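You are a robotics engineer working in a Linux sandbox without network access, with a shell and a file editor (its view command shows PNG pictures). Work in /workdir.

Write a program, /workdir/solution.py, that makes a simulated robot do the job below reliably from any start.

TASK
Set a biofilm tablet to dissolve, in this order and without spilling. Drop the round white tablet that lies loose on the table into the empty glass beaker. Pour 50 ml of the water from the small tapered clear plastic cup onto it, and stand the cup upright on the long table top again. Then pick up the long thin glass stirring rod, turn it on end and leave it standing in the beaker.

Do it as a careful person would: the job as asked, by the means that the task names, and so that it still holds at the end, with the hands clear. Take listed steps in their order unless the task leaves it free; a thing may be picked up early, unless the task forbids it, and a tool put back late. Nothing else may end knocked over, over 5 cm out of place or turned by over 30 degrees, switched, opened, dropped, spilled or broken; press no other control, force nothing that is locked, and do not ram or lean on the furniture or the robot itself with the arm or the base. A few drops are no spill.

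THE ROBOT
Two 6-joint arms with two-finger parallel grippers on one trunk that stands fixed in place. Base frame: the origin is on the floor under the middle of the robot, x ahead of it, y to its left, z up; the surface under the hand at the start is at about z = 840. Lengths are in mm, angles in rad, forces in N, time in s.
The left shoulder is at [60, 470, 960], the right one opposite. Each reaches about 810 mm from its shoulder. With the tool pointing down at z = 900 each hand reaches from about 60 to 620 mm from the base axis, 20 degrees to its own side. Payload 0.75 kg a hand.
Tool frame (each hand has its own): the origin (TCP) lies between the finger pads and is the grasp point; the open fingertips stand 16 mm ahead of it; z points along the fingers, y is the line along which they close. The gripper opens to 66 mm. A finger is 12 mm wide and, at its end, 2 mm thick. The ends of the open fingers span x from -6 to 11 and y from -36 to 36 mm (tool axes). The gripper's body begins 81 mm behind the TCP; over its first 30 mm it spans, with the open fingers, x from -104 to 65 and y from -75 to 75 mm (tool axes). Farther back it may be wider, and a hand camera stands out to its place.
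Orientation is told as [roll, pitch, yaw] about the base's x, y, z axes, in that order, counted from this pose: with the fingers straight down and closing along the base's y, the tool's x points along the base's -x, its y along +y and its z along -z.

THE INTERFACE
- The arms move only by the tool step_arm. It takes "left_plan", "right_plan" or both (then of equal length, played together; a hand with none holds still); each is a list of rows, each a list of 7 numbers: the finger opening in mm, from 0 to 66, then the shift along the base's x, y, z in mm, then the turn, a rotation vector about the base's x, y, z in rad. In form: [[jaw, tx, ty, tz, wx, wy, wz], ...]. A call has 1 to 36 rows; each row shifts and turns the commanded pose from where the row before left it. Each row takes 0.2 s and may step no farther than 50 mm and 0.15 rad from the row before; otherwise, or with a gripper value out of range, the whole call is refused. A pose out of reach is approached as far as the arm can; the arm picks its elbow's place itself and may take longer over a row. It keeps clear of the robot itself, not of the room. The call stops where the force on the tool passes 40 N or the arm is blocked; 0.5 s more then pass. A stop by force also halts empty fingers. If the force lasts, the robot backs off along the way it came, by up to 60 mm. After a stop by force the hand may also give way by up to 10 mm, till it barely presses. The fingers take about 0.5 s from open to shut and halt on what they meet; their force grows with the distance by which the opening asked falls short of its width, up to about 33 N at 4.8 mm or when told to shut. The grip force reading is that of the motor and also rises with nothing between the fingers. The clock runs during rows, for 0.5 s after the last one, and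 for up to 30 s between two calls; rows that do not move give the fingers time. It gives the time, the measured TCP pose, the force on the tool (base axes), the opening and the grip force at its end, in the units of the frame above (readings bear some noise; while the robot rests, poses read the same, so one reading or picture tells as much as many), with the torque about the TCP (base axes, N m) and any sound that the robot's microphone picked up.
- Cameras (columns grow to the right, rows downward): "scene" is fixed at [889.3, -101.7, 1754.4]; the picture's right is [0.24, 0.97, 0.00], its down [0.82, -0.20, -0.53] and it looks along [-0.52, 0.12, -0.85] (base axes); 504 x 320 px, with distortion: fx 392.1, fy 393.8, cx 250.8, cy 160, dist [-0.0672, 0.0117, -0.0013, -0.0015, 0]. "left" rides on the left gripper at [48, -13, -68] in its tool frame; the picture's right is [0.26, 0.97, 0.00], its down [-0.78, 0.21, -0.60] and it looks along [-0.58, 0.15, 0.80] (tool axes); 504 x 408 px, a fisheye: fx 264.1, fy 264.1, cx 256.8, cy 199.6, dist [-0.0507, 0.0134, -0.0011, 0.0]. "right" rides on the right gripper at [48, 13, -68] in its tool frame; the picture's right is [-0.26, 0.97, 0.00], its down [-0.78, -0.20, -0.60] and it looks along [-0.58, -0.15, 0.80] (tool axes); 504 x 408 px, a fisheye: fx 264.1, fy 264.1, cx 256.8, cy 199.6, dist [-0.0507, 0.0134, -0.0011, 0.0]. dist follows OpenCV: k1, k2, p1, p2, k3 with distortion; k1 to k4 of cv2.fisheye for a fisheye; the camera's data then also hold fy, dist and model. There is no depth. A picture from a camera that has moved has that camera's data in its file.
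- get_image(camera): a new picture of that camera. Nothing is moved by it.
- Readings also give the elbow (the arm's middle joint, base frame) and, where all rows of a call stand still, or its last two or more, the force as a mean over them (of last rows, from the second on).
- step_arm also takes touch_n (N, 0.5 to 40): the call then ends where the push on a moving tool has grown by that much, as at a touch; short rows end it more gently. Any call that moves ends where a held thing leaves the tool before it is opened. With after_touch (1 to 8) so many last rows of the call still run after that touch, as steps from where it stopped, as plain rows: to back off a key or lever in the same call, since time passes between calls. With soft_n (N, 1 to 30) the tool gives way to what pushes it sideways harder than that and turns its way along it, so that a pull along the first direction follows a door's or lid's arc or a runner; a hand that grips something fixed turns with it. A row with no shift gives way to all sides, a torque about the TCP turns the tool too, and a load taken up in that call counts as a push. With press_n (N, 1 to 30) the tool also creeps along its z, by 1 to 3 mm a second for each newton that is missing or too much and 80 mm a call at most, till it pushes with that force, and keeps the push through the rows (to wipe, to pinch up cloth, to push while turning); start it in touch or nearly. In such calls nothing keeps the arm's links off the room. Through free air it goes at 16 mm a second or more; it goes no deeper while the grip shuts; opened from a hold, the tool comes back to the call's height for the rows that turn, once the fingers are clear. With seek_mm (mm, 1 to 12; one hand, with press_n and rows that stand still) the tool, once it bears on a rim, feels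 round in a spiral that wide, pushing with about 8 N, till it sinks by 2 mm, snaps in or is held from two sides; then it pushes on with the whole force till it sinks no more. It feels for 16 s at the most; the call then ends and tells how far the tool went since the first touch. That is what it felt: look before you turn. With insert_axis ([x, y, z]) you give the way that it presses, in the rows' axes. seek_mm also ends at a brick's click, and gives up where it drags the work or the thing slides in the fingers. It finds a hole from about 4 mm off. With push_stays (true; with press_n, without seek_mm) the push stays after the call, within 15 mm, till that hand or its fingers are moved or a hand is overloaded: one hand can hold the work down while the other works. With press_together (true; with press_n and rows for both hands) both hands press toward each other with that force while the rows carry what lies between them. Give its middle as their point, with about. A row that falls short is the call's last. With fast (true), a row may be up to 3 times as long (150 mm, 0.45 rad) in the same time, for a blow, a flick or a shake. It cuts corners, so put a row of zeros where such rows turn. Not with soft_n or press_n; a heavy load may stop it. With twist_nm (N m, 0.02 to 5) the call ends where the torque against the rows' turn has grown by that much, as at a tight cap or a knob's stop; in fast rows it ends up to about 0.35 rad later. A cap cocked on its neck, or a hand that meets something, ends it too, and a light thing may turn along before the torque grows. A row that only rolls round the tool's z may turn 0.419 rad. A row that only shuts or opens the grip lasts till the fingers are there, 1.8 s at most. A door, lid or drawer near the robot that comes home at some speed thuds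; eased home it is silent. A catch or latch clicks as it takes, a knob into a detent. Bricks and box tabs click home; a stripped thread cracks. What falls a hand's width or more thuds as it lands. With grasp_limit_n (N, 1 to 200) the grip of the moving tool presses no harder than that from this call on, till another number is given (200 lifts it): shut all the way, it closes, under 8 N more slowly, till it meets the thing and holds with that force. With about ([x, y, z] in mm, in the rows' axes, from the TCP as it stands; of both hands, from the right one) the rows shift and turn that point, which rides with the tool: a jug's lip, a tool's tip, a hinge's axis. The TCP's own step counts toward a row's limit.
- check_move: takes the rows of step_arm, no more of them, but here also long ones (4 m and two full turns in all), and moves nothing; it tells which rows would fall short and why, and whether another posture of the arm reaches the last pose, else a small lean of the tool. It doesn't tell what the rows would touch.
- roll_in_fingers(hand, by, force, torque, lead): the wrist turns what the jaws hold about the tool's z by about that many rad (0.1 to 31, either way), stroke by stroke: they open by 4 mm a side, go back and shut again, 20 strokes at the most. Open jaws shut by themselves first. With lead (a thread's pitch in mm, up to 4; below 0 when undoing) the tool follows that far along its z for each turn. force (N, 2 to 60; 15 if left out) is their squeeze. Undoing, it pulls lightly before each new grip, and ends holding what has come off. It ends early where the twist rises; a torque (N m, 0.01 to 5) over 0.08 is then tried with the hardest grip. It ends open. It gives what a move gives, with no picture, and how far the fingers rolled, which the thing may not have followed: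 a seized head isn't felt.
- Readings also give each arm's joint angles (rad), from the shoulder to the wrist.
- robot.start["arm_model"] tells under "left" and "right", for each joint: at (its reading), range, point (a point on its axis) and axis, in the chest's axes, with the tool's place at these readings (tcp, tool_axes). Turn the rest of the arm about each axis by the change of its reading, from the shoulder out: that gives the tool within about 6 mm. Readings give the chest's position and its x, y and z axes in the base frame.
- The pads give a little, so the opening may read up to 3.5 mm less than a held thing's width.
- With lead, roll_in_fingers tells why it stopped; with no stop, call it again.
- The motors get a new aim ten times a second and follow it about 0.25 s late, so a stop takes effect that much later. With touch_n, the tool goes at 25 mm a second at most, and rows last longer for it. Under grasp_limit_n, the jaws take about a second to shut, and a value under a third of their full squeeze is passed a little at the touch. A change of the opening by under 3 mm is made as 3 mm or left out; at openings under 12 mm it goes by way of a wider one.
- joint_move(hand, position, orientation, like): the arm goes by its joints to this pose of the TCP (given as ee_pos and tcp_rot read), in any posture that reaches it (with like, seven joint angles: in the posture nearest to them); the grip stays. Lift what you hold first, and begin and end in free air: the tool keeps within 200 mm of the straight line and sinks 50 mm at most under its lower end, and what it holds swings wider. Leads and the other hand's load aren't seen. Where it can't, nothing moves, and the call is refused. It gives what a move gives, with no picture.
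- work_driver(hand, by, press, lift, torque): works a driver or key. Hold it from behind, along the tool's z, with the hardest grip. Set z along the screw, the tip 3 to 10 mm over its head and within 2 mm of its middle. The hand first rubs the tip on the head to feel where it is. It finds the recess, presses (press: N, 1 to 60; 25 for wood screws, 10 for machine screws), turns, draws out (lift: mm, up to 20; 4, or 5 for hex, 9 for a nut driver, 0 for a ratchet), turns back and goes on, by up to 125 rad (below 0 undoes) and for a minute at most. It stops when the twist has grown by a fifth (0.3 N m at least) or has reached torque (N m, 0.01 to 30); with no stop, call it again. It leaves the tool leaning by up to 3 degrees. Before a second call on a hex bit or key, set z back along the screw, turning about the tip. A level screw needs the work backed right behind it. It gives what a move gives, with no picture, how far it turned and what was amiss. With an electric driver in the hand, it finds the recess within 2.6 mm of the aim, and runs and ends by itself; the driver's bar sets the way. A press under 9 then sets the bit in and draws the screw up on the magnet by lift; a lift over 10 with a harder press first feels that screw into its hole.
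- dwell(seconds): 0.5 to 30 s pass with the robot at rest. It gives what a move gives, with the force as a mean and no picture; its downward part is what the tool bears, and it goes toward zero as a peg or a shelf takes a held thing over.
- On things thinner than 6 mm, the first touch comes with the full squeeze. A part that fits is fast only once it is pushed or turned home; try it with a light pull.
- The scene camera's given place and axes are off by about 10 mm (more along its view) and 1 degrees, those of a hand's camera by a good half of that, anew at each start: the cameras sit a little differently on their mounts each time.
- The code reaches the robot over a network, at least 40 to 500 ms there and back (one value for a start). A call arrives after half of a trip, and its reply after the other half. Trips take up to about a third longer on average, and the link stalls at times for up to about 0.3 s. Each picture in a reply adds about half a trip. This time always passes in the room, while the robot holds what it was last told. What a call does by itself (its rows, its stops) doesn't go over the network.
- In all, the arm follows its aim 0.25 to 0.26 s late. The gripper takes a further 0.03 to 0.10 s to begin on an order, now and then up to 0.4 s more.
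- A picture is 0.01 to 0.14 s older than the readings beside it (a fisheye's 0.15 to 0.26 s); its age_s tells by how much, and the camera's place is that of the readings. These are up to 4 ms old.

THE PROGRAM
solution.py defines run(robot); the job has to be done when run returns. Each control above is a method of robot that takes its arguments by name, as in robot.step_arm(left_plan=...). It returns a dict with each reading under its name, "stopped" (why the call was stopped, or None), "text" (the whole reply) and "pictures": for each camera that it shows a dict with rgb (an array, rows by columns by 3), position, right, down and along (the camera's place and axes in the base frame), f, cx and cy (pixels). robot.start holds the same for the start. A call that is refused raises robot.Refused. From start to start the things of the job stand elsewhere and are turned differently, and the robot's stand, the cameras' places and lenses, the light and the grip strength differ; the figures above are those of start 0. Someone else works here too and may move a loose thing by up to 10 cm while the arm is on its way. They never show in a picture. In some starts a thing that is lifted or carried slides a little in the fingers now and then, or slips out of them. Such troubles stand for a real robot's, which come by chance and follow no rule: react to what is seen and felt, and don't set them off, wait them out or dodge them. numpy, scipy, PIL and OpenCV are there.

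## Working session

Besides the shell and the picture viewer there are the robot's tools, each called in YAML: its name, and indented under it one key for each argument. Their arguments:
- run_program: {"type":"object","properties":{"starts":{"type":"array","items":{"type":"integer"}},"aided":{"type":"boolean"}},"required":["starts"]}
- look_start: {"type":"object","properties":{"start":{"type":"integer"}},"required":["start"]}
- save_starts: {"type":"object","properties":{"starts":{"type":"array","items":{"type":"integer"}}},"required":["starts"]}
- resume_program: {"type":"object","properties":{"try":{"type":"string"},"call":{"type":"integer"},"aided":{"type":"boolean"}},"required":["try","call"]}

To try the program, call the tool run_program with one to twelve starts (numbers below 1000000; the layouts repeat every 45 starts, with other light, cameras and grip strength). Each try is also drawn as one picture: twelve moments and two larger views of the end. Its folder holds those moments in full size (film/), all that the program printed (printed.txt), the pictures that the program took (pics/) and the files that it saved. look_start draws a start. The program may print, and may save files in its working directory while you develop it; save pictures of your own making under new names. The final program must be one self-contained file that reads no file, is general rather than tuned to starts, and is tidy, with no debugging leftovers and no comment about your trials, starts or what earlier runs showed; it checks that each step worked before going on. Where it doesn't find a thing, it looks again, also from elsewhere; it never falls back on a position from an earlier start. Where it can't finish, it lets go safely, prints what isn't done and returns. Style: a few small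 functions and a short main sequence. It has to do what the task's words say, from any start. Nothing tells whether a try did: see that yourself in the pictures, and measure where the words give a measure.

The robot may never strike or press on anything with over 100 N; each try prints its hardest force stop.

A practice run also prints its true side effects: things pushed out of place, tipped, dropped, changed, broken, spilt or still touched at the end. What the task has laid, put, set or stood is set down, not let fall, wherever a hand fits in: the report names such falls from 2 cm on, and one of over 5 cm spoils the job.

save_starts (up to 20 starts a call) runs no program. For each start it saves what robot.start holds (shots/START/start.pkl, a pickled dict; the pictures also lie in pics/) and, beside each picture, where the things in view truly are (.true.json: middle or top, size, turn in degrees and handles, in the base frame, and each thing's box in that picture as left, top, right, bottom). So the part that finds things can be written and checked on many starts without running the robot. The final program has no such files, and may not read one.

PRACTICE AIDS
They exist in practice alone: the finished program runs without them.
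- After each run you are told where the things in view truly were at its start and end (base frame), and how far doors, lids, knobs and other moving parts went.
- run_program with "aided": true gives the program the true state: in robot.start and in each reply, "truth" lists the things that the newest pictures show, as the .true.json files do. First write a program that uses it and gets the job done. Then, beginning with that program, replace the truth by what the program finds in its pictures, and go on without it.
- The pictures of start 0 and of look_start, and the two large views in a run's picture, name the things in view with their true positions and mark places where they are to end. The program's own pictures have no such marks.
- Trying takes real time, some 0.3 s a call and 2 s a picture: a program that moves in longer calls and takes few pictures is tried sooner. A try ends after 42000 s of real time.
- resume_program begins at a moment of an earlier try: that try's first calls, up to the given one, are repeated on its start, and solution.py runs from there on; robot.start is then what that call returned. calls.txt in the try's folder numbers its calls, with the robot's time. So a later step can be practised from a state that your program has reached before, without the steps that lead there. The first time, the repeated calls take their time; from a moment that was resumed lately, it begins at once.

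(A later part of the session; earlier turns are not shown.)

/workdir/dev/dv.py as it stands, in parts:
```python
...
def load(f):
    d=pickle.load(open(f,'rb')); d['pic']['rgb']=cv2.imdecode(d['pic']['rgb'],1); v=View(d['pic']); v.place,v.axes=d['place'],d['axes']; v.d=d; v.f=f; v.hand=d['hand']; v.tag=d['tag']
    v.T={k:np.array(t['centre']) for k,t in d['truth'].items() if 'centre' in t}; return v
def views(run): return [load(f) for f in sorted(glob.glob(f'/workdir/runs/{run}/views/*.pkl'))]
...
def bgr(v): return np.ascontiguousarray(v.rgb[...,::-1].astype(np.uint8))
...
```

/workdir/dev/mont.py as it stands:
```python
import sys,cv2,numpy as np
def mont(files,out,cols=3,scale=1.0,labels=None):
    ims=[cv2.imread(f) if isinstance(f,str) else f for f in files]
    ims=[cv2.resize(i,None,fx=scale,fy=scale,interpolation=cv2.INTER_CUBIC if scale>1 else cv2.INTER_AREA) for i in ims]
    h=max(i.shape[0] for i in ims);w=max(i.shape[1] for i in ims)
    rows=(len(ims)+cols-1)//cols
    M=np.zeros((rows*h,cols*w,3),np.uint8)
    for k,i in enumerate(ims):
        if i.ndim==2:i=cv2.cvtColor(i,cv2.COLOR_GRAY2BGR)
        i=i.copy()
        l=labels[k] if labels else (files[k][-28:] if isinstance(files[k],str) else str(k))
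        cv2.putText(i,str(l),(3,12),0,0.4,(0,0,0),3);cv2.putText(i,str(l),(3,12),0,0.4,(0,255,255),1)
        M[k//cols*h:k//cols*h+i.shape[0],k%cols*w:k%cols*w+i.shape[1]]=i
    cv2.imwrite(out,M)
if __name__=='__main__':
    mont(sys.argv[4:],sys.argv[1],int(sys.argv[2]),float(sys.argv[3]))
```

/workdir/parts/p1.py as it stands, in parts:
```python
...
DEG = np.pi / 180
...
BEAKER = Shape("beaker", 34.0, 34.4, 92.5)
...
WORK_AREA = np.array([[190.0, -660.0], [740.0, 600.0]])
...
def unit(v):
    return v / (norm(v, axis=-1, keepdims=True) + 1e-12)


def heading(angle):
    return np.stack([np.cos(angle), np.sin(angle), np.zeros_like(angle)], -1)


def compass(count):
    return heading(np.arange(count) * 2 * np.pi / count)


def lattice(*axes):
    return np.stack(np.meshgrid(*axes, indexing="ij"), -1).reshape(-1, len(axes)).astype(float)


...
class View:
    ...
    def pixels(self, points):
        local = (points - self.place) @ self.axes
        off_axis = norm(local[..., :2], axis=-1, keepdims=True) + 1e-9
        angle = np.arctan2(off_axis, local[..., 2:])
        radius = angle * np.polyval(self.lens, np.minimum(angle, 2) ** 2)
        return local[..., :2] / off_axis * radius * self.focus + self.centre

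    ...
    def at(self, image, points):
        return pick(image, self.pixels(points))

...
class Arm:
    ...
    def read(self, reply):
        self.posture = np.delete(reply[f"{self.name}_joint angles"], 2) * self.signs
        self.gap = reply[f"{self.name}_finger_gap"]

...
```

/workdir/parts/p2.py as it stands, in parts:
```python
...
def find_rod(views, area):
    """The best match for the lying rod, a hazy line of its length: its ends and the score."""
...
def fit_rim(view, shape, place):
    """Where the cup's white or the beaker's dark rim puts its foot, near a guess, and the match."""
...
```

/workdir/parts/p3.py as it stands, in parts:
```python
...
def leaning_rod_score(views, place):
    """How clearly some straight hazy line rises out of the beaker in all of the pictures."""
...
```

View /workdir/v/a.png

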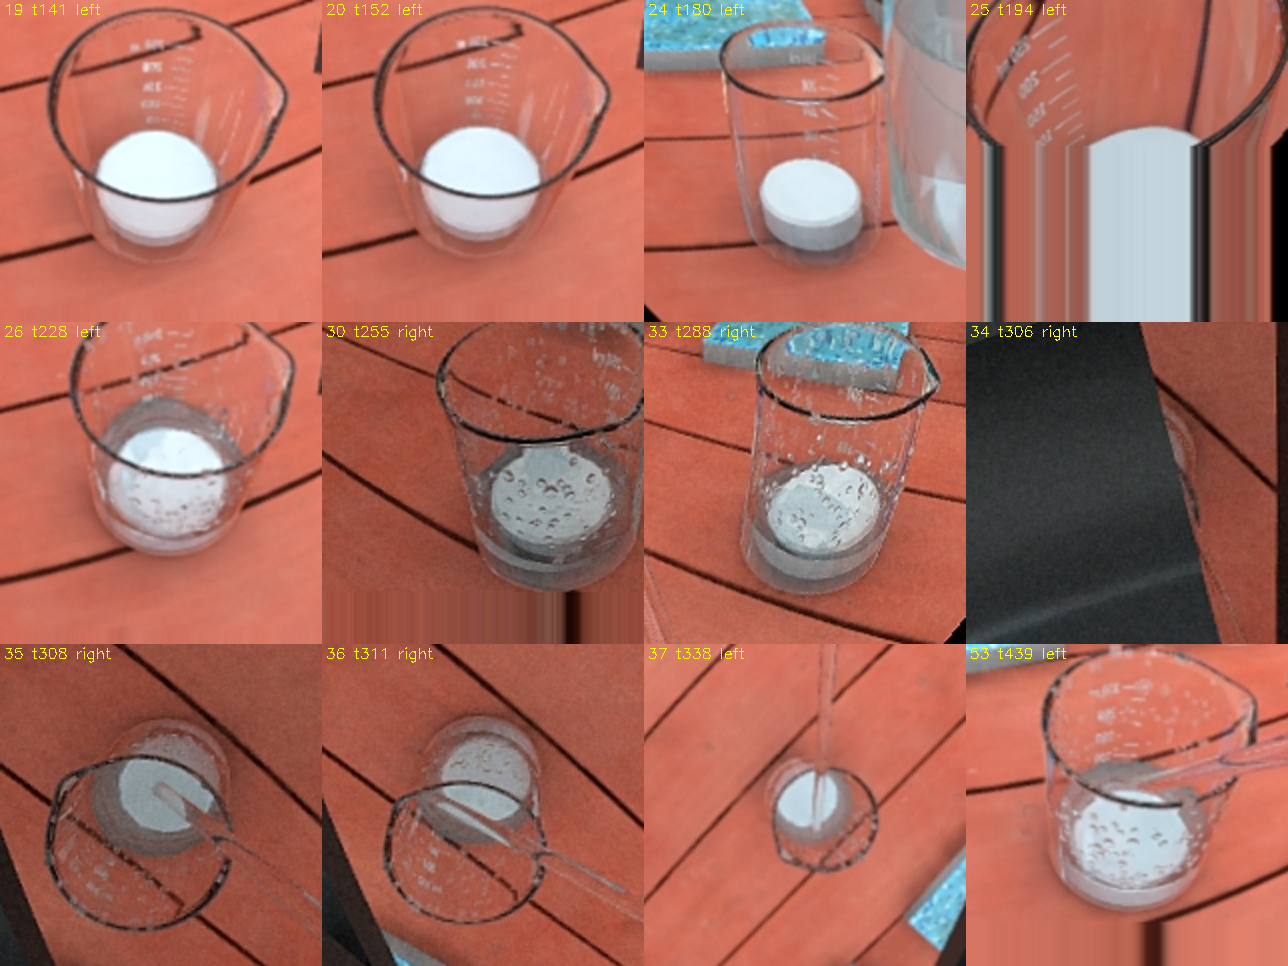

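```bash
cd /workdir; for r in 025_start5 025_start16 024_start16 023_start16; do echo == $r; grep -E "beaker \[|tip_cup|thud" runs/$r/log.txt | grep -v fit_rim | cut -c1-75 | awk '{printf "%s; ", $0} END {print ""}' | sed 's/  */ /g; s/find //g; s/beaker //g; s/locate//g'; done; tail -5 runs/026_start28/calls.txt; cat runs/026_start28/printed.txt
```

```text
== 025_start5
 73.2 5 [479.8 164.6] 0.86 survey; 73.2 11 [480.9 158.2] 0.54 survey; 86.3 12 [479.4 164.2] 0.79 [-0.4 -0.4] ; 88.6 13 [479.3 163.8] 0.77 [-0.1 -0.4] ; 114.9 17 [526.2 209.6] 0.64 [46.9 45.8] ; 117.4 18 [527.5 210.3] 0.69 [1.3 0.7] ; 121.5 19 [527.7 209.9] 0.30 [ 0.2 -0.4] bring; 129.8 !! left ['heard: thud'] [-28. 39.9 48.4 -2.8 90.1 3.1] [ 0; 141.4 20 [526.3 212.1] 0.87 [-1.2 1.8] ; 151.3 21 [526.2 212. ] 0.93 [-0.1 -0.1] ; 179.9 25 [527.2 211.3] 0.53 [ 1. -0.7] ; 186.3 26 [526.8 211.2] 0.46 [-0.4 -0.1] bring; 195.4 tip_cup holds 78.2 keep 28.2 peak 68.8; 227.8 27 [525.7 212.9] 0.83 [-1.5 1.6] ; 255.6 31 [527.2 206.1] 0.34 [ 1. -3.5] ; 284.7 34 [527.5 207. ] 0.38 [ 1.3 -2.6] ; 295.0 35 [526.6 204.1] 0.20 [ 0.4 -5.5] bring; 334.2 41 [525.9 213.6] 0.63 [0.2 0.7] ; 
== 025_start16
 76.4 5 [482.6 59.6] 0.79 survey; 76.4 11 [486.8 60.4] 0.72 survey; 90.6 12 [482.2 58.4] 0.67 [-0.4 -1.2] ; 93.1 13 [482.1 58.3] 0.67 [-0.1 -0.1] ; 131.5 17 [483.1 57.6] 0.77 [ 1. -0.7] ; 214.0 30 [482.7 57.8] 0.70 [-0.4 0.2] ; 252.4 34 [483.2 57.1] 0.75 [ 0.5 -0.7] ; 334.6 47 [483.1 57.2] 0.64 [-0.1 0.1] ; 361.7 51 [482.7 57.4] 0.93 [-0.4 0.2] ; 365.5 52 [482.3 57. ] 0.33 [-0.4 -0.4] bring; 388.9 53 [482.6 57. ] 0.77 [-0.1 -0.4] ; 401.4 54 [482.5 57.4] 0.69 [-0.1 0.4] ; 431.5 58 [483.8 58.1] 0.58 [1.3 0.7] ; 437.9 59 [482.6 56.8] 0.44 [-1.2 -1.3] bring; 443.6 tip_cup holds 80.4 keep 30.4 peak 67.6; 472.6 60 [482.6 57.4] 0.85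 [-1.2 -0.7] ; 501.0 64 [486.1 61.1] 0.69 [-0.7 0.7] ; 531.2 67 [487.7 61. ] 0.59 [ 1.6 -0.1] ; 541.7 68 [463.5 61.4] 0.04 [-24.2 0.4] bring; 594.0 70 [486.5 61.2] 0.66 [-1.2 0.2] ; 623.9 73 [488.1 61.1] 0.60 [ 1.6 -0.1] ; 634.4 74 [374.6 130.1] 0.07 [-113.5 69. ] bring; 693.1 76 [486.3 60.7] 0.71 [-1.8 -0.4] ; 722.7 79 [487.7 61.2] 0.56 [1.4 0.5] ; 733.1 80 [487.4 60.3] 0.05 [-0.3 -0.9] bring; 789.3 82 [486.5 60.8] 0.67 [-1.2 -0.4] ; 819.2 85 [487.8 61. ] 0.58 [1.3 0.2] ; 829.8 86 [485.3 58.8] 0.05 [-2.5 -2.2] bring; 882.2 88 [486.3 60.9] 0.69 [-1.5 -0.1] ; 911.9 91 [486.1 61.1] 0.58 [-0.2 0.2] ; 922.5 92 [375.7 169.1] 0.05 [-110.4 108. ] bring; 980.6 94 [486.5 60.7] 0.73 [ 0.4 -0.4] ; 1010.3 97 [487.9 60.6] 0.62 [ 1.4 -0.1] ; 1020.8 98 [373.5 128.8] 0.05 [-114.4 68.2] bring; 
== 024_start16
 76.4 5 [484.9 59.6] 0.74 survey; 76.4 11 [484.8 60.4] 0.71 survey; 92.3 12 [485. 58.4] 0.69 [ 0.1 -1.2] tablet_in_beaker; 94.8 13 [485.2 58. ] 0.72 [ 0.2 -0.4] choose; 104.7 15 [486.5 57.3] 0.44 [ 1.3 -0.7] drop_tablet; 107.6 16 [400. 176.6] 0.09 [-85.2 118.6] drop_tablet; 122.0 17 [485. 57.3] 0.92 [-0.2 -0.7] bring; 125.8 18 [484.9 57.5] 0.18 [-0.1 0.2] drop_tablet; 136.2 !! left ['heard: thud'] [-44.5 39.1 51.6 0.9 71.4 2.4] [ 5; 148.8 19 [484.8 57.8] 0.62 [-0.2 0.5] tablet_in_beaker; 161.2 20 [484.6 58. ] 0.67 [-0.2 0.2] choose; 173.1 22 [486.2 64.8] 0.19 [1.6 6.8] gauge_cup; 175.9 23 [487.3 58.2] 0.26 [2.7 0.2] gauge_cup; 191.4 24 [485.6 58.7] 0.61 [1. 0.7] bring; 197.8 25 [485.2 57.2] 0.47 [-0.4 -1.5] tip_cup; 210.8 tip_cup holds 80.4 keep 30.4 peak 66.5; 237.9 26 [485.2 58.3] 0.83 [-0.4 -0.4] choose; 249.7 28 [485.9 65.5] 0.20 [0.7 7.2] gauge_cup; 252.7 29 [482.8 54.8] 0.26 [-2.4 -3.5] gauge_cup; 265.9 30 [484.7 61.7] 0.70 [-0.1 1.3] choose; 278.4 32 [484. 59.3] 0.18 [-0.7 -2.4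] stand_rod; 282.1 33 [485.7 50.1] 0.10 [ 1. -11.6] stand_rod; 285.6 34 [487.1 59.6] 0.09 [ 2.4 -2.1] stand_rod; 308.7 36 [371.4 131.6] 0.08 [-113.3 69.9] <lambda>; 311.1 37 [486.3 60.8] 0.07 [ 1.6 -0.9] <lambda>; 313.4 38 [485.2 58.5] 0.06 [ 0.5 -3.2] <lambda>; 353.4 39 [484.9 60.8] 0.71 [ 0.2 -0.9] choose; 366.1 41 [483.9 59. ] 0.21 [-1. -1.8] stand_rod; 369.8 42 [485.4 55.8] 0.10 [ 0.5 -5. ] stand_rod; 373.2 43 [487.4 60. ] 0.08 [ 2.5 -0.8] stand_rod; 400.2 44 [484.5 60.1] 0.72 [-0.4 -0.7] choose; 412.6 46 [484.1 58.3] 0.20 [-0.4 -1.8] stand_rod; 416.4 47 [485.7 66. ] 0.10 [1.2 5.9] stand_rod; 420.0 48 [486.7 60.1] 0.10 [ 2.2 -0. ] stand_rod; 444.9 49 [484.7 59.7] 0.73 [ 0.2 -0.4] choose; 
== 023_start16
 76.6 5 [484.3 59.3] 0.76 survey; 76.6 11 [486.5 61. ] 0.76 survey; 91.8 12 [483.6 58.6] 0.71 [-0.7 -0.7] tablet_in_beaker; 94.3 13 [483.5 58.5] 0.69 [-0.1 -0.1] choose; 104.2 15 [485. 57.6] 0.39 [ 1.5 -0.9] drop_tablet; 107.2 16 [487.3 59.5] 0.11 [3.8 1. ] drop_tablet; 130.7 17 [484.5 56.7] 0.75 [ 1. -1.8] tablet_in_beaker; 133.2 18 [483.8 58. ] 0.77 [-0.7 1.3] choose; 143.3 20 [485.6 57.1] 0.36 [ 1.8 -0.9] drop_tablet; 146.1 21 [396.6 170.4] 0.10 [-87.2 112.4] drop_tablet; 170.8 22 [484.5 57. ] 0.76 [ 0.7 -1. ] tablet_in_beaker; 173.3 23 [483.8 57.5] 0.70 [-0.7 0.5] choose; 183.5 25 [485.3 56.6] 0.39 [ 1.5 -0.9] drop_tablet; 186.3 26 [484. 53.4] 0.17 [ 0.2 -4.1] drop_tablet; 200.5 27 [483.7 57.7] 0.82 [-0.1 0.2] bring; 203.9 28 [483.8 56.2] 0.32 [ 0.1 -1.5] drop_tablet; 227.2 29 [483.9 57.3] 0.66 [ 0.2 -0.4] tablet_in_beaker; 239.7 30 [483.8 57.5] 0.64 [-0.1 0.2] choose; 251.6 32 [485.1 63.1] 0.23 [1.3 5.6] gauge_cup; 254.4 33 [486.7 56.6] 0.28 [ 2.9 -0.9] gauge_cup; 268.7 34 [484.5 57.9] 0.45 [0.7 0.4] bring; 271.1 35 [484.5 57.9] 0.46 [0.7 0.4] bring; 274.4 36 [486.6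 58.5] 0.36 [2.8 1. ] bring; 368.1 42 [483.7 58.2] 0.82 survey; 368.1 48 [486.5 59.6] 0.76 survey; 375.9 49 [483.8 57.8] 0.64 [ 0.1 -0.4] choose; 387.6 51 [484.8 65.8] 0.21 [1. 8.] gauge_cup; 390.4 52 [486.8 56.8] 0.28 [ 3. -1.] gauge_cup; 405.2 53 [484.2 57.7] 0.47 [ 0.4 -0.1] bring; 407.5 54 [484.2 58. ] 0.44 [0.4 0.2] bring; 410.8 55 [486.3 58.8] 0.39 [2.5 1. ] bring; 501.3 61 [484.6 58.7] 0.71 survey; 501.3 67 [486.2 58.2] 0.72 survey; 509.4 68 [483.9 58. ] 0.65 [-0.7 -0.7] choose; 521.4 70 [484.9 65.4] 0.20 [1. 7.4] gauge_cup; 524.2 71 [487.1 56.2] 0.28 [ 3.2 -1.8] gauge_cup; 538.5 72 [484.1 58.7] 0.45 [0.2 0.7] bring; 540.9 73 [484.6 57.9] 0.44 [ 0.7 -0.1] bring; 544.3 74 [484.9 59.3] 0.22 [1. 1.3] bring; 635.1 80 [484.9 59.6] 0.74 survey; 635.1 86 [486.8 58.8] 0.70 survey; 643.0 87 [484.2 57.5] 0.61 [-0.7 -2.1] choose; 654.8 89 [484.6 66.5] 0.21 [0.4 9. ] gauge_cup; 657.8 90 [484.9 55.3] 0.28 [ 0.7 -2.2] gauge_cup; 672.4 91 [484.1 58.8] 0.45 [-0.1 1.3] bring; 674.7 92 [484.4 59. ] 0.46 [0.2 1.5] bring; 678.1 93 [485.2 59.1] 0.33 [1. 1.6] bring; 771.4 99 [484.3 59.9] 0.74 survey; 771.4 105 [486.5 58.8] 0.70 survey; 779.1 106 [483.9 58.7] 0.65 [-0.4 -1.2] choose; 791.2 108 [484.9 66.7] 0.20 [1. 8.] gauge_cup; 794.0 109 [486.9 57.7] 0.28 [ 3. -1.] gauge_cup; 809.2 110 [484.1 58.5] 0.44 [ 0.2 -0.2] bring; 811.6 111 [484.3 58.6] 0.46 [ 0.4 -0.1] bring; 815.0 112 [486.3 58.3] 0.41 [ 2.4 -0.4] bring; 905.7 118 [484.6 59.6] 0.79 survey; 905.7 124 [486.5 58.5] 0.73 survey; 913.5 125 [483.9 59.2] 0.65 [-0.7 -0.4] choose; 925.1 127 [485.5 64.3] 0.19 [1.6 5.1] gauge_cup; 927.9 128 [486.9 56.3] 0.28 [ 3. -2.9] gauge_cup; 942.5 129 [484.3 58.5] 0.45 [ 0.4 -0.7] bring; 944.9 130 [484.3 59.1] 0.43 [ 0.4 -0.1] bring; 948.3 131 [486.4 58.5] 0.32 [ 2.5 -0.7] bring; 1039.2 137 [484.6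 59.3] 0.73 survey; 1039.2 143 [486.5 58.5] 0.69 survey; 1047.2 144 [484.2 57.5] 0.70 [-0.4 -1.8] choose; 1059.0 146 [485.2 65.2] 0.20 [1. 7.7] gauge_cup; 1061.8 147 [486.9 56.5] 0.28 [ 2.7 -1. ] gauge_cup; 1076.6 148 [484.4 58.7] 0.43 [0.2 1.2] bring; 1078.9 149 [484.7 58.7] 0.45 [0.5 1.2] bring; 1082.3 150 [485.2 58.5] 0.36 [1. 1.] bring; 1173.3 156 [483.7 58.8] 0.74 survey; 1173.3 162 [486.5 58.5] 0.74 survey; 1181.3 163 [483.6 58.4] 0.64 [-0.1 -0.4] choose; 1193.0 165 [485.1 65.7] 0.22 [1.5 7.3] gauge_cup; 1195.8 166 [485.8 56.5] 0.28 [ 2.2 -1.9] gauge_cup; 1209.9 167 [484.3 58.8] 0.46 [0.7 0.4] bring; 1212.3 168 [484.6 58.5] 0.47 [1. 0.1] bring; 1215.7 169 [487.4 58.3] 0.33 [ 3.8 -0.1] bring; 
241 614.6 s step_arm
242 614.7 s get_image
243 622.6 s step_arm
244 625.8 s step_arm
245 626.5 s joint_move
Poured 50 ml.
Trouble: the beaker is gone from its place.
Trouble: things are not where they were around the rod.
Trouble: the beaker is gone from its place.
Trouble: things are not where they were around the rod.
Trouble: the beaker is gone from its place.
Not done: stand the rod in the beaker.
```

```bash
cd /workdir; python3 - <<'E'
import pickle,numpy as np
L=pickle.load(open('/workdir/dev/layouts.pkl','rb'))
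print(L[0].keys())
for k in sorted(L):
    l=L[k]; print(k,*['%s(%d,%d)'%(n[0],*l[n]['centre'][:2]) for n in('tablet','beaker','cup','rod')],int(l['rod']['yaw']),end=' | ' if k%2==0 else '\n')
E
cat shots/0/pics/*scene.true.json 2>/dev/null | head -c 1800
```

```text
dict_keys(['tablet', 'beaker', 'cup', 'table', 'rod', 'cell'])
0 t(407,48) b(568,139) c(483,304) r(374,-256) 114 | 1 t(264,276) b(508,11) c(515,321) r(523,-146) 165
2 t(287,109) b(554,-50) c(442,266) r(356,-146) -66 | 3 t(274,26) b(514,68) c(509,223) r(314,-252) -130
4 t(346,182) b(582,25) c(427,371) r(370,-34) 53 | 5 t(342,122) b(483,162) c(543,318) r(380,-113) -125
6 t(401,38) b(604,-68) c(585,131) r(459,-391) -19 | 7 t(336,51) b(562,-23) c(436,205) r(448,-237) 144
8 t(481,-28) b(559,-109) c(461,64) r(345,-227) -47 | 9 t(494,169) b(527,40) c(471,299) r(425,-175) -148
10 t(330,-186) b(619,-251) c(443,76) r(449,-326) -138 | 11 t(274,30) b(587,-56) c(601,148) r(350,-232) -102
12 t(303,-57) b(542,-81) c(416,-10) r(549,-304) -112 | 13 t(416,34) b(606,14) c(478,280) r(350,-140) -117
14 t(344,463) b(442,100) c(397,282) r(384,-51) -127 | 15 t(275,104) b(498,-88) c(500,7) r(425,-415) 122
16 t(387,185) b(488,62) c(507,277) r(390,-23) 92 | 17 t(316,81) b(589,37) c(529,201) r(464,-181) -73
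18 t(299,107) b(455,-112) c(382,16) r(519,-314) -177 | 19 t(283,129) b(497,-121) c(570,271) r(446,-349) -105
20 t(324,49) b(367,-52) c(479,161) r(371,-305) -152 | 21 t(331,66) b(513,7) c(607,112) r(374,-153) 13
22 t(414,105) b(600,-56) c(610,153) r(526,-178) -13 | 23 t(464,182) b(528,36) c(568,235) r(347,-112) 51
24 t(384,72) b(506,79) c(516,201) r(447,-134) -156 | 25 t(414,193) b(537,191) c(415,366) r(536,-19) -40
26 t(342,-135) b(453,-89) c(581,67) r(515,-336) 37 | 27 t(468,172) b(540,-75) c(600,181) r(418,-283) 4
28 t(400,122) b(508,62) c(461,246) r(382,-114) 154 | 29 t(413,-125) b(492,-231) c(437,69) r(491,-460) -7
30 t(410,284) b(615,10) c(605,365) r(399,43) 80 | 31 t(294,177) b(588,-34) c(523,224) r(423,-248) 65
32 t(343,431) b(559,197) c(489,407) r(456,77) -17 | 33 t(435,44) b(546,26) c(493,202) r(410,-258) 9
34 t(352,-21) b(562,-23) c(442,101) r(379,-373) 99 | 35 t(429,42) b(602,-39) c(404,153) r(487,-148) 10
36 t(375,-162) b(459,-160) c(446,71) r(461,-339) -102 | 37 t(280,297) b(525,132) c(471,256) r(327,-114) 36
38 t(289,-46) b(503,-167) c(547,62) r(530,-333) 145 | 39 t(425,303) b(417,15) c(614,110) r(555,-192) -134
40 t(320,103) b(566,-120) c(459,-26) r(534,-268) -150 | 41 t(294,435) b(481,111) c(549,440) r(463,-40) -141
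42 t(362,313) b(468,118) c(582,253) r(497,51) -1 | 43 t(289,34) b(460,15) c(551,124) r(514,-100) 157
44 t(340,101) b(593,-138) c(594,219) r(403,-265) 60 | {"time_s": 0.0, "things": [{"name": "pool tablet", "centre": [407.0, 48.0, 850.0], "size": [50.0, 49.0, 20.0], "yaw": -115.0, "tilt": 0, "foot_top_z": [840.0, 860.0], "box": [252, 174, 271, 194]}, {"name": "lab beaker", "centre": [568.0, 139.0, 887.0], "size": [75.0, 71.0, 95.0], "yaw": 52.0, "tilt": 0, "foot_top_z": [840.0, 935.0], "box": [301, 204, 335, 246]}, {"name": "dosing cup", "centre": [483.0, 304.0, 874.0], "size": [60.0, 60.0, 68.0], "yaw": -11.0, "tilt": 0, "foot_top_z": [840.0, 908.0], "box": [353, 166, 379, 196]}, {"name": "patio table", "top": [590.0, -350.0, 840.0], "size": [1780.0, 700.0], "yaw": -90.0}, {"name": "stirring rod", "centre": [374.0, -256.0, 843.0], "size": [250.0, 7.0, 7.0], "yaw": 114.0, "tilt": 0, "foot_top_z": [840.0, 847.0], "box": [103, 173, 186, 229]}, {"name": "sample cell", "centre": [550.0, -324.0, 872.0], "size": [27.0, 27.0, 64.0], "yaw": -90.0, "tilt": 0, "foot_top_z": [840.0, 904.0], "box": [113, 258, 133, 277]}]}
```

```bash
cd /workdir; python3 - <<'E'
import pickle,numpy as np
L=pickle.load(open('/workdir/dev/layouts.pkl','rb'))
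for k in sorted(L):
    l=L[k]
    if 'cell' in l:
        c=np.array(l['cell']['centre'][:2]); r=l['rod']; a=np.radians(r['yaw']); pts=np.array(r['centre'][:2])+np.linspace(-125,125,51)[:,None]*[np.cos(a),np.sin(a)]
        print(k,c,'rod %d'%np.linalg.norm(pts-c,axis=1).min(),*['%s %d'%(n[0],np.linalg.norm(c-l[n]['centre'][:2])) for n in('tablet','beaker','cup')],end=' | ' if k%3!=2 else '\n')
E
rm -f v/*.png; python3 dev/mont.py v/a.png 3 1 shots/{0,9,10,19,29,44}/pics/*scene.png
```

```text
0 [ 550. -324.] rod 133 t 398 b 463 c 631 | 1 [ 562. -294.] rod 132 t 643 b 309 c 616 | 3 [ 463. -406.] rod 213 t 471 b 476 c 630 | 4 [ 574. -263.] rod 300 t 500 b 288 c 650 | 5 [ 550. -278.] rod 233 t 450 b 445 c 596
7 [ 550. -416.] rod 105 t 513 b 393 c 631 | 8 [ 550. -428.] rod 162 t 405 b 319 c 499
10 [ 562. -570.] rod 256 t 448 b 324 c 656 | 13 [ 550. -333.] rod 265 t 390 b 351 c 617 | 15 [ 562. -483.] rod 80 t 653 b 400 c 493 | 16 [ 550. -271.] rod 198 t 484 b 338 c 549 | 19 [ 562. -416.] rod 129 t 612 b 302 c 687 | 20 [ 527. -418.] rod 173 t 509 b 399 c 580
21 [ 574. -366.] rod 253 t 495 b 377 c 479 | 23 [ 562. -303.] rod 287 t 494 b 340 c 538
25 [ 562. -254.] rod 169 t 470 b 445 c 637 | 26 [ 550. -517.] rod 165 t 434 b 438 c 584
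27 [ 600. -359.] rod 102 t 547 b 290 c 540 | 28 [ 574. -393.] rod 237 t 543 b 459 c 648 | 30 [ 562. -286.] rod 276 t 589 b 300 c 652 | 34 [ 490. -506.] rod 91 t 504 b 488 c 608 | 35 [ 550. -422.] rod 280 t 479 b 386 c 593
36 [ 574. -595.] rod 192 t 476 b 449 c 678 | 37 [ 550. -272.] rod 258 t 629 b 404 c 533 | 38 [ 562. -491.] rod 111 t 522 b 329 c 553
39 [ 550. -317.] rod 83 t 632 b 357 c 431 | 42 [ 574. -254.] rod 303 t 605 b 386 c 507 | 44 [ 604. -380.] rod 231 t 548 b 242 c 599
```

View /workdir/v/a.png

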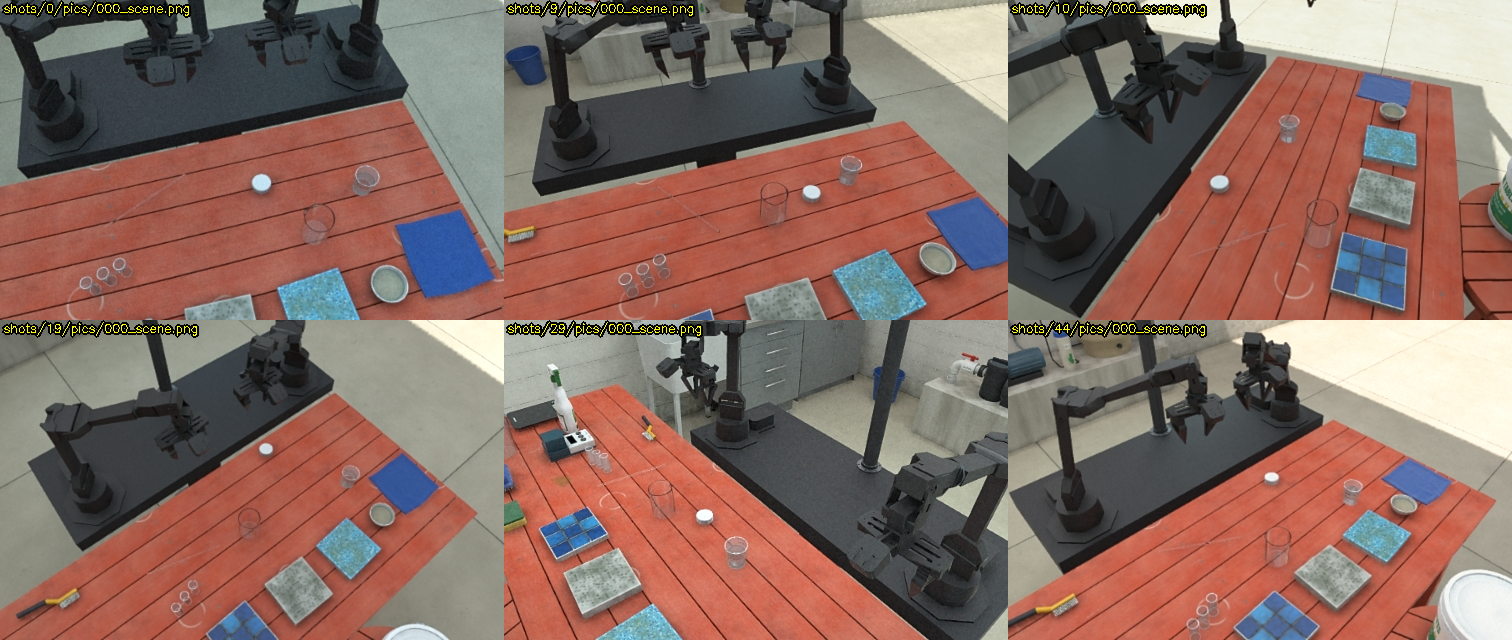

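```bash
cd /workdir; rm -f v/*.png; python3 - <<'E'
exec(open('/workdir/dev/dv.py').read())
V=views('026_start24'); W=views('026_start28')
S=[V[32],V[34],V[41],V[42],V[43],V[44],W[37],W[38],W[40]]
ims=[]
for v in S:
    im=bgr(v); P=v.d['places'].get('beaker')
    for u in v.pixels(P+BEAKER.top*compass(12)+BEAKER.height*Z): cv2.circle(im,tuple(np.round(u).astype(int).tolist()),1,(0,255,0),-1)
    ims.append(im)
mont(ims,'v/a.png',3,1,[v.f[-22:] for v in S])
E
```

```text
(no output)
```

View /workdir/v/a.png

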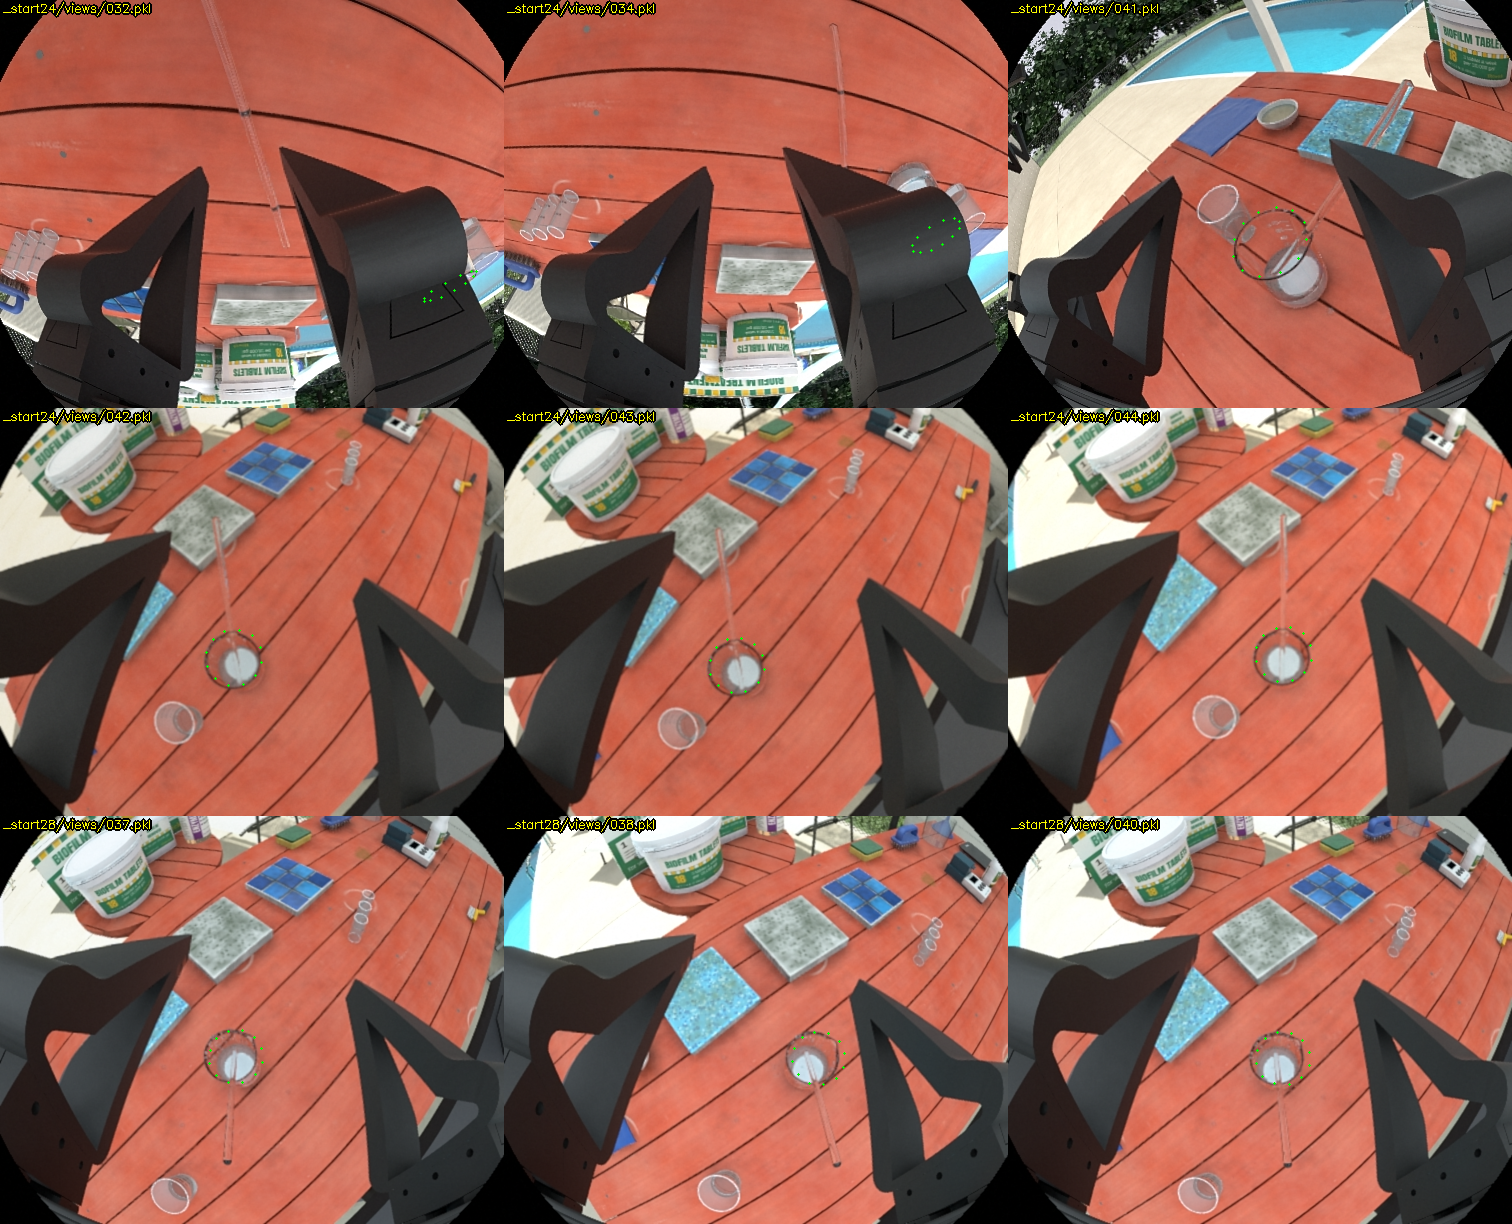

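```bash
cd /workdir; cat > dev/t2.py <<'E'
exec(open('/workdir/dev/dv.py').read())
def lrs(views, place):
    angle, lean, skew = lattice(range(0, 360, 3), range(0, 46, 3), range(-18,19,6)).T[..., None] * DEG
    up = heading(angle+skew) * np.sin(lean)[..., None] + Z * np.cos(lean)[..., None]
    points = place + 29 * heading(angle) + BEAKER.height * Z + up * np.arange(15, 140, 6.0)[:, None]
    total = seen = 0
    for view in views:
        across = 8 * unit(np.cross(up, view.place - points))
        sides = np.maximum(view.at(view.haze, points + across), view.at(view.haze, points - across))
        bare = (sides < 0.17) * view.at(view.clear, points)
        total += (np.clip((view.at(view.haze, points) - sides) / 0.05, -1, 1) * bare).sum(1)
        seen += bare.sum(1)
    s=total / (seen + 10); k=s.argmax()
    far=abs((angle[:,0]-angle[k,0]+np.pi)%(2*np.pi)-np.pi)>40*DEG
    return '%.2f a%d l%d s%d | other %.2f'%(s[k],angle[k,0]/DEG,lean[k,0]/DEG,skew[k,0]/DEG,s[far].max())
V=views('026_start24'); W=views('026_start28')
for A,pairs in((V,[(42,44),(59,61),(43,44)]),(W,[(37,38),(37,40),(55,56),(73,74)])):
    for i,j in pairs:
        P=A[i].d['places']['beaker']; Q,s=fit_rim(A[j],BEAKER,P); t=time.time()
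        print(i,j,Q-P,'%.2f'%s,'old %.2f'%leaning_rod_score([A[i],A[j]],Q),'raw',lrs([A[i],A[j]],P),'fit',lrs([A[i],A[j]],Q),'%.1fs'%(time.time()-t))
# survey rod scores
for r in ('026_start24','026_start28'):
    A=views(r)
    for a in ([45,51] if '24' in r else [41,47,59,65]):
        e,s=find_rod(A[a:a+6],WORK_AREA); print(r,a,e[:,:2].ravel(),'%.2f'%s)
E
python3 dev/t2.py; grep -h "rod.*survey" runs/02[3-6]*/log.txt | awk '{print $(NF-1)}' | sort | tr '\n' ' '
```

```text
42 44 [ 0.6  4.  -8.4] 0.64 old 0.81 raw 0.77 a315 l27 s-6 | other 0.37 fit 0.79 a318 l24 s-18 | other 0.38 0.7s
59 61 [ 0.4  4.8 -8.4] 0.64 old 0.81 raw 0.77 a318 l24 s-12 | other 0.38 fit 0.78 a309 l27 s0 | other 0.31 0.7s
43 44 [ 0.6  4.  -8.4] 0.64 old 0.81 raw 0.77 a318 l18 s-18 | other 0.37 fit 0.79 a315 l24 s-12 | other 0.38 0.7s
37 38 [ 6.   4.4 -8.4] 0.59 old 0.82 raw 0.79 a126 l33 s18 | other 0.20 fit 0.78 a147 l29 s-6 | other 0.16 0.7s
37 40 [ 6.8  5.2 -8.4] 0.61 old 0.82 raw 0.80 a126 l39 s18 | other 0.14 fit 0.79 a144 l33 s0 | other 0.24 0.7s
55 56 [-1.   6.  -8.4] 0.60 old 0.64 raw 0.73 a180 l33 s-6 | other 0.33 fit 0.74 a192 l29 s-18 | other 0.36 0.7s
73 74 [-0.8  6.2 -8.4] 0.61 old 0.67 raw 0.72 a177 l27 s0 | other 0.26 fit 0.73 a192 l27 s-18 | other 0.37 0.7s
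026_start24 45 [ 414.6 -378.   412.4 -128. ] 0.48
026_start24 51 [323.2 184.  325.4 434. ] 0.61
026_start28 41 [ 487.  -364.   489.1 -114. ] 0.51
026_start28 47 [408.   94.  409.1 344. ] 0.65
026_start28 59 [586.9  96.  589.1 346. ] 0.49
026_start28 65 [408.  80. 409. 330.] 0.63
0.33 0.37 0.47 0.48 0.49 0.50 0.51 0.61 0.63 0.65 0.94 0.97 0.97 0.98 0.98 0.98 0.98 0.98 0.98 0.98 0.99 0.99 0.99 0.99 
```

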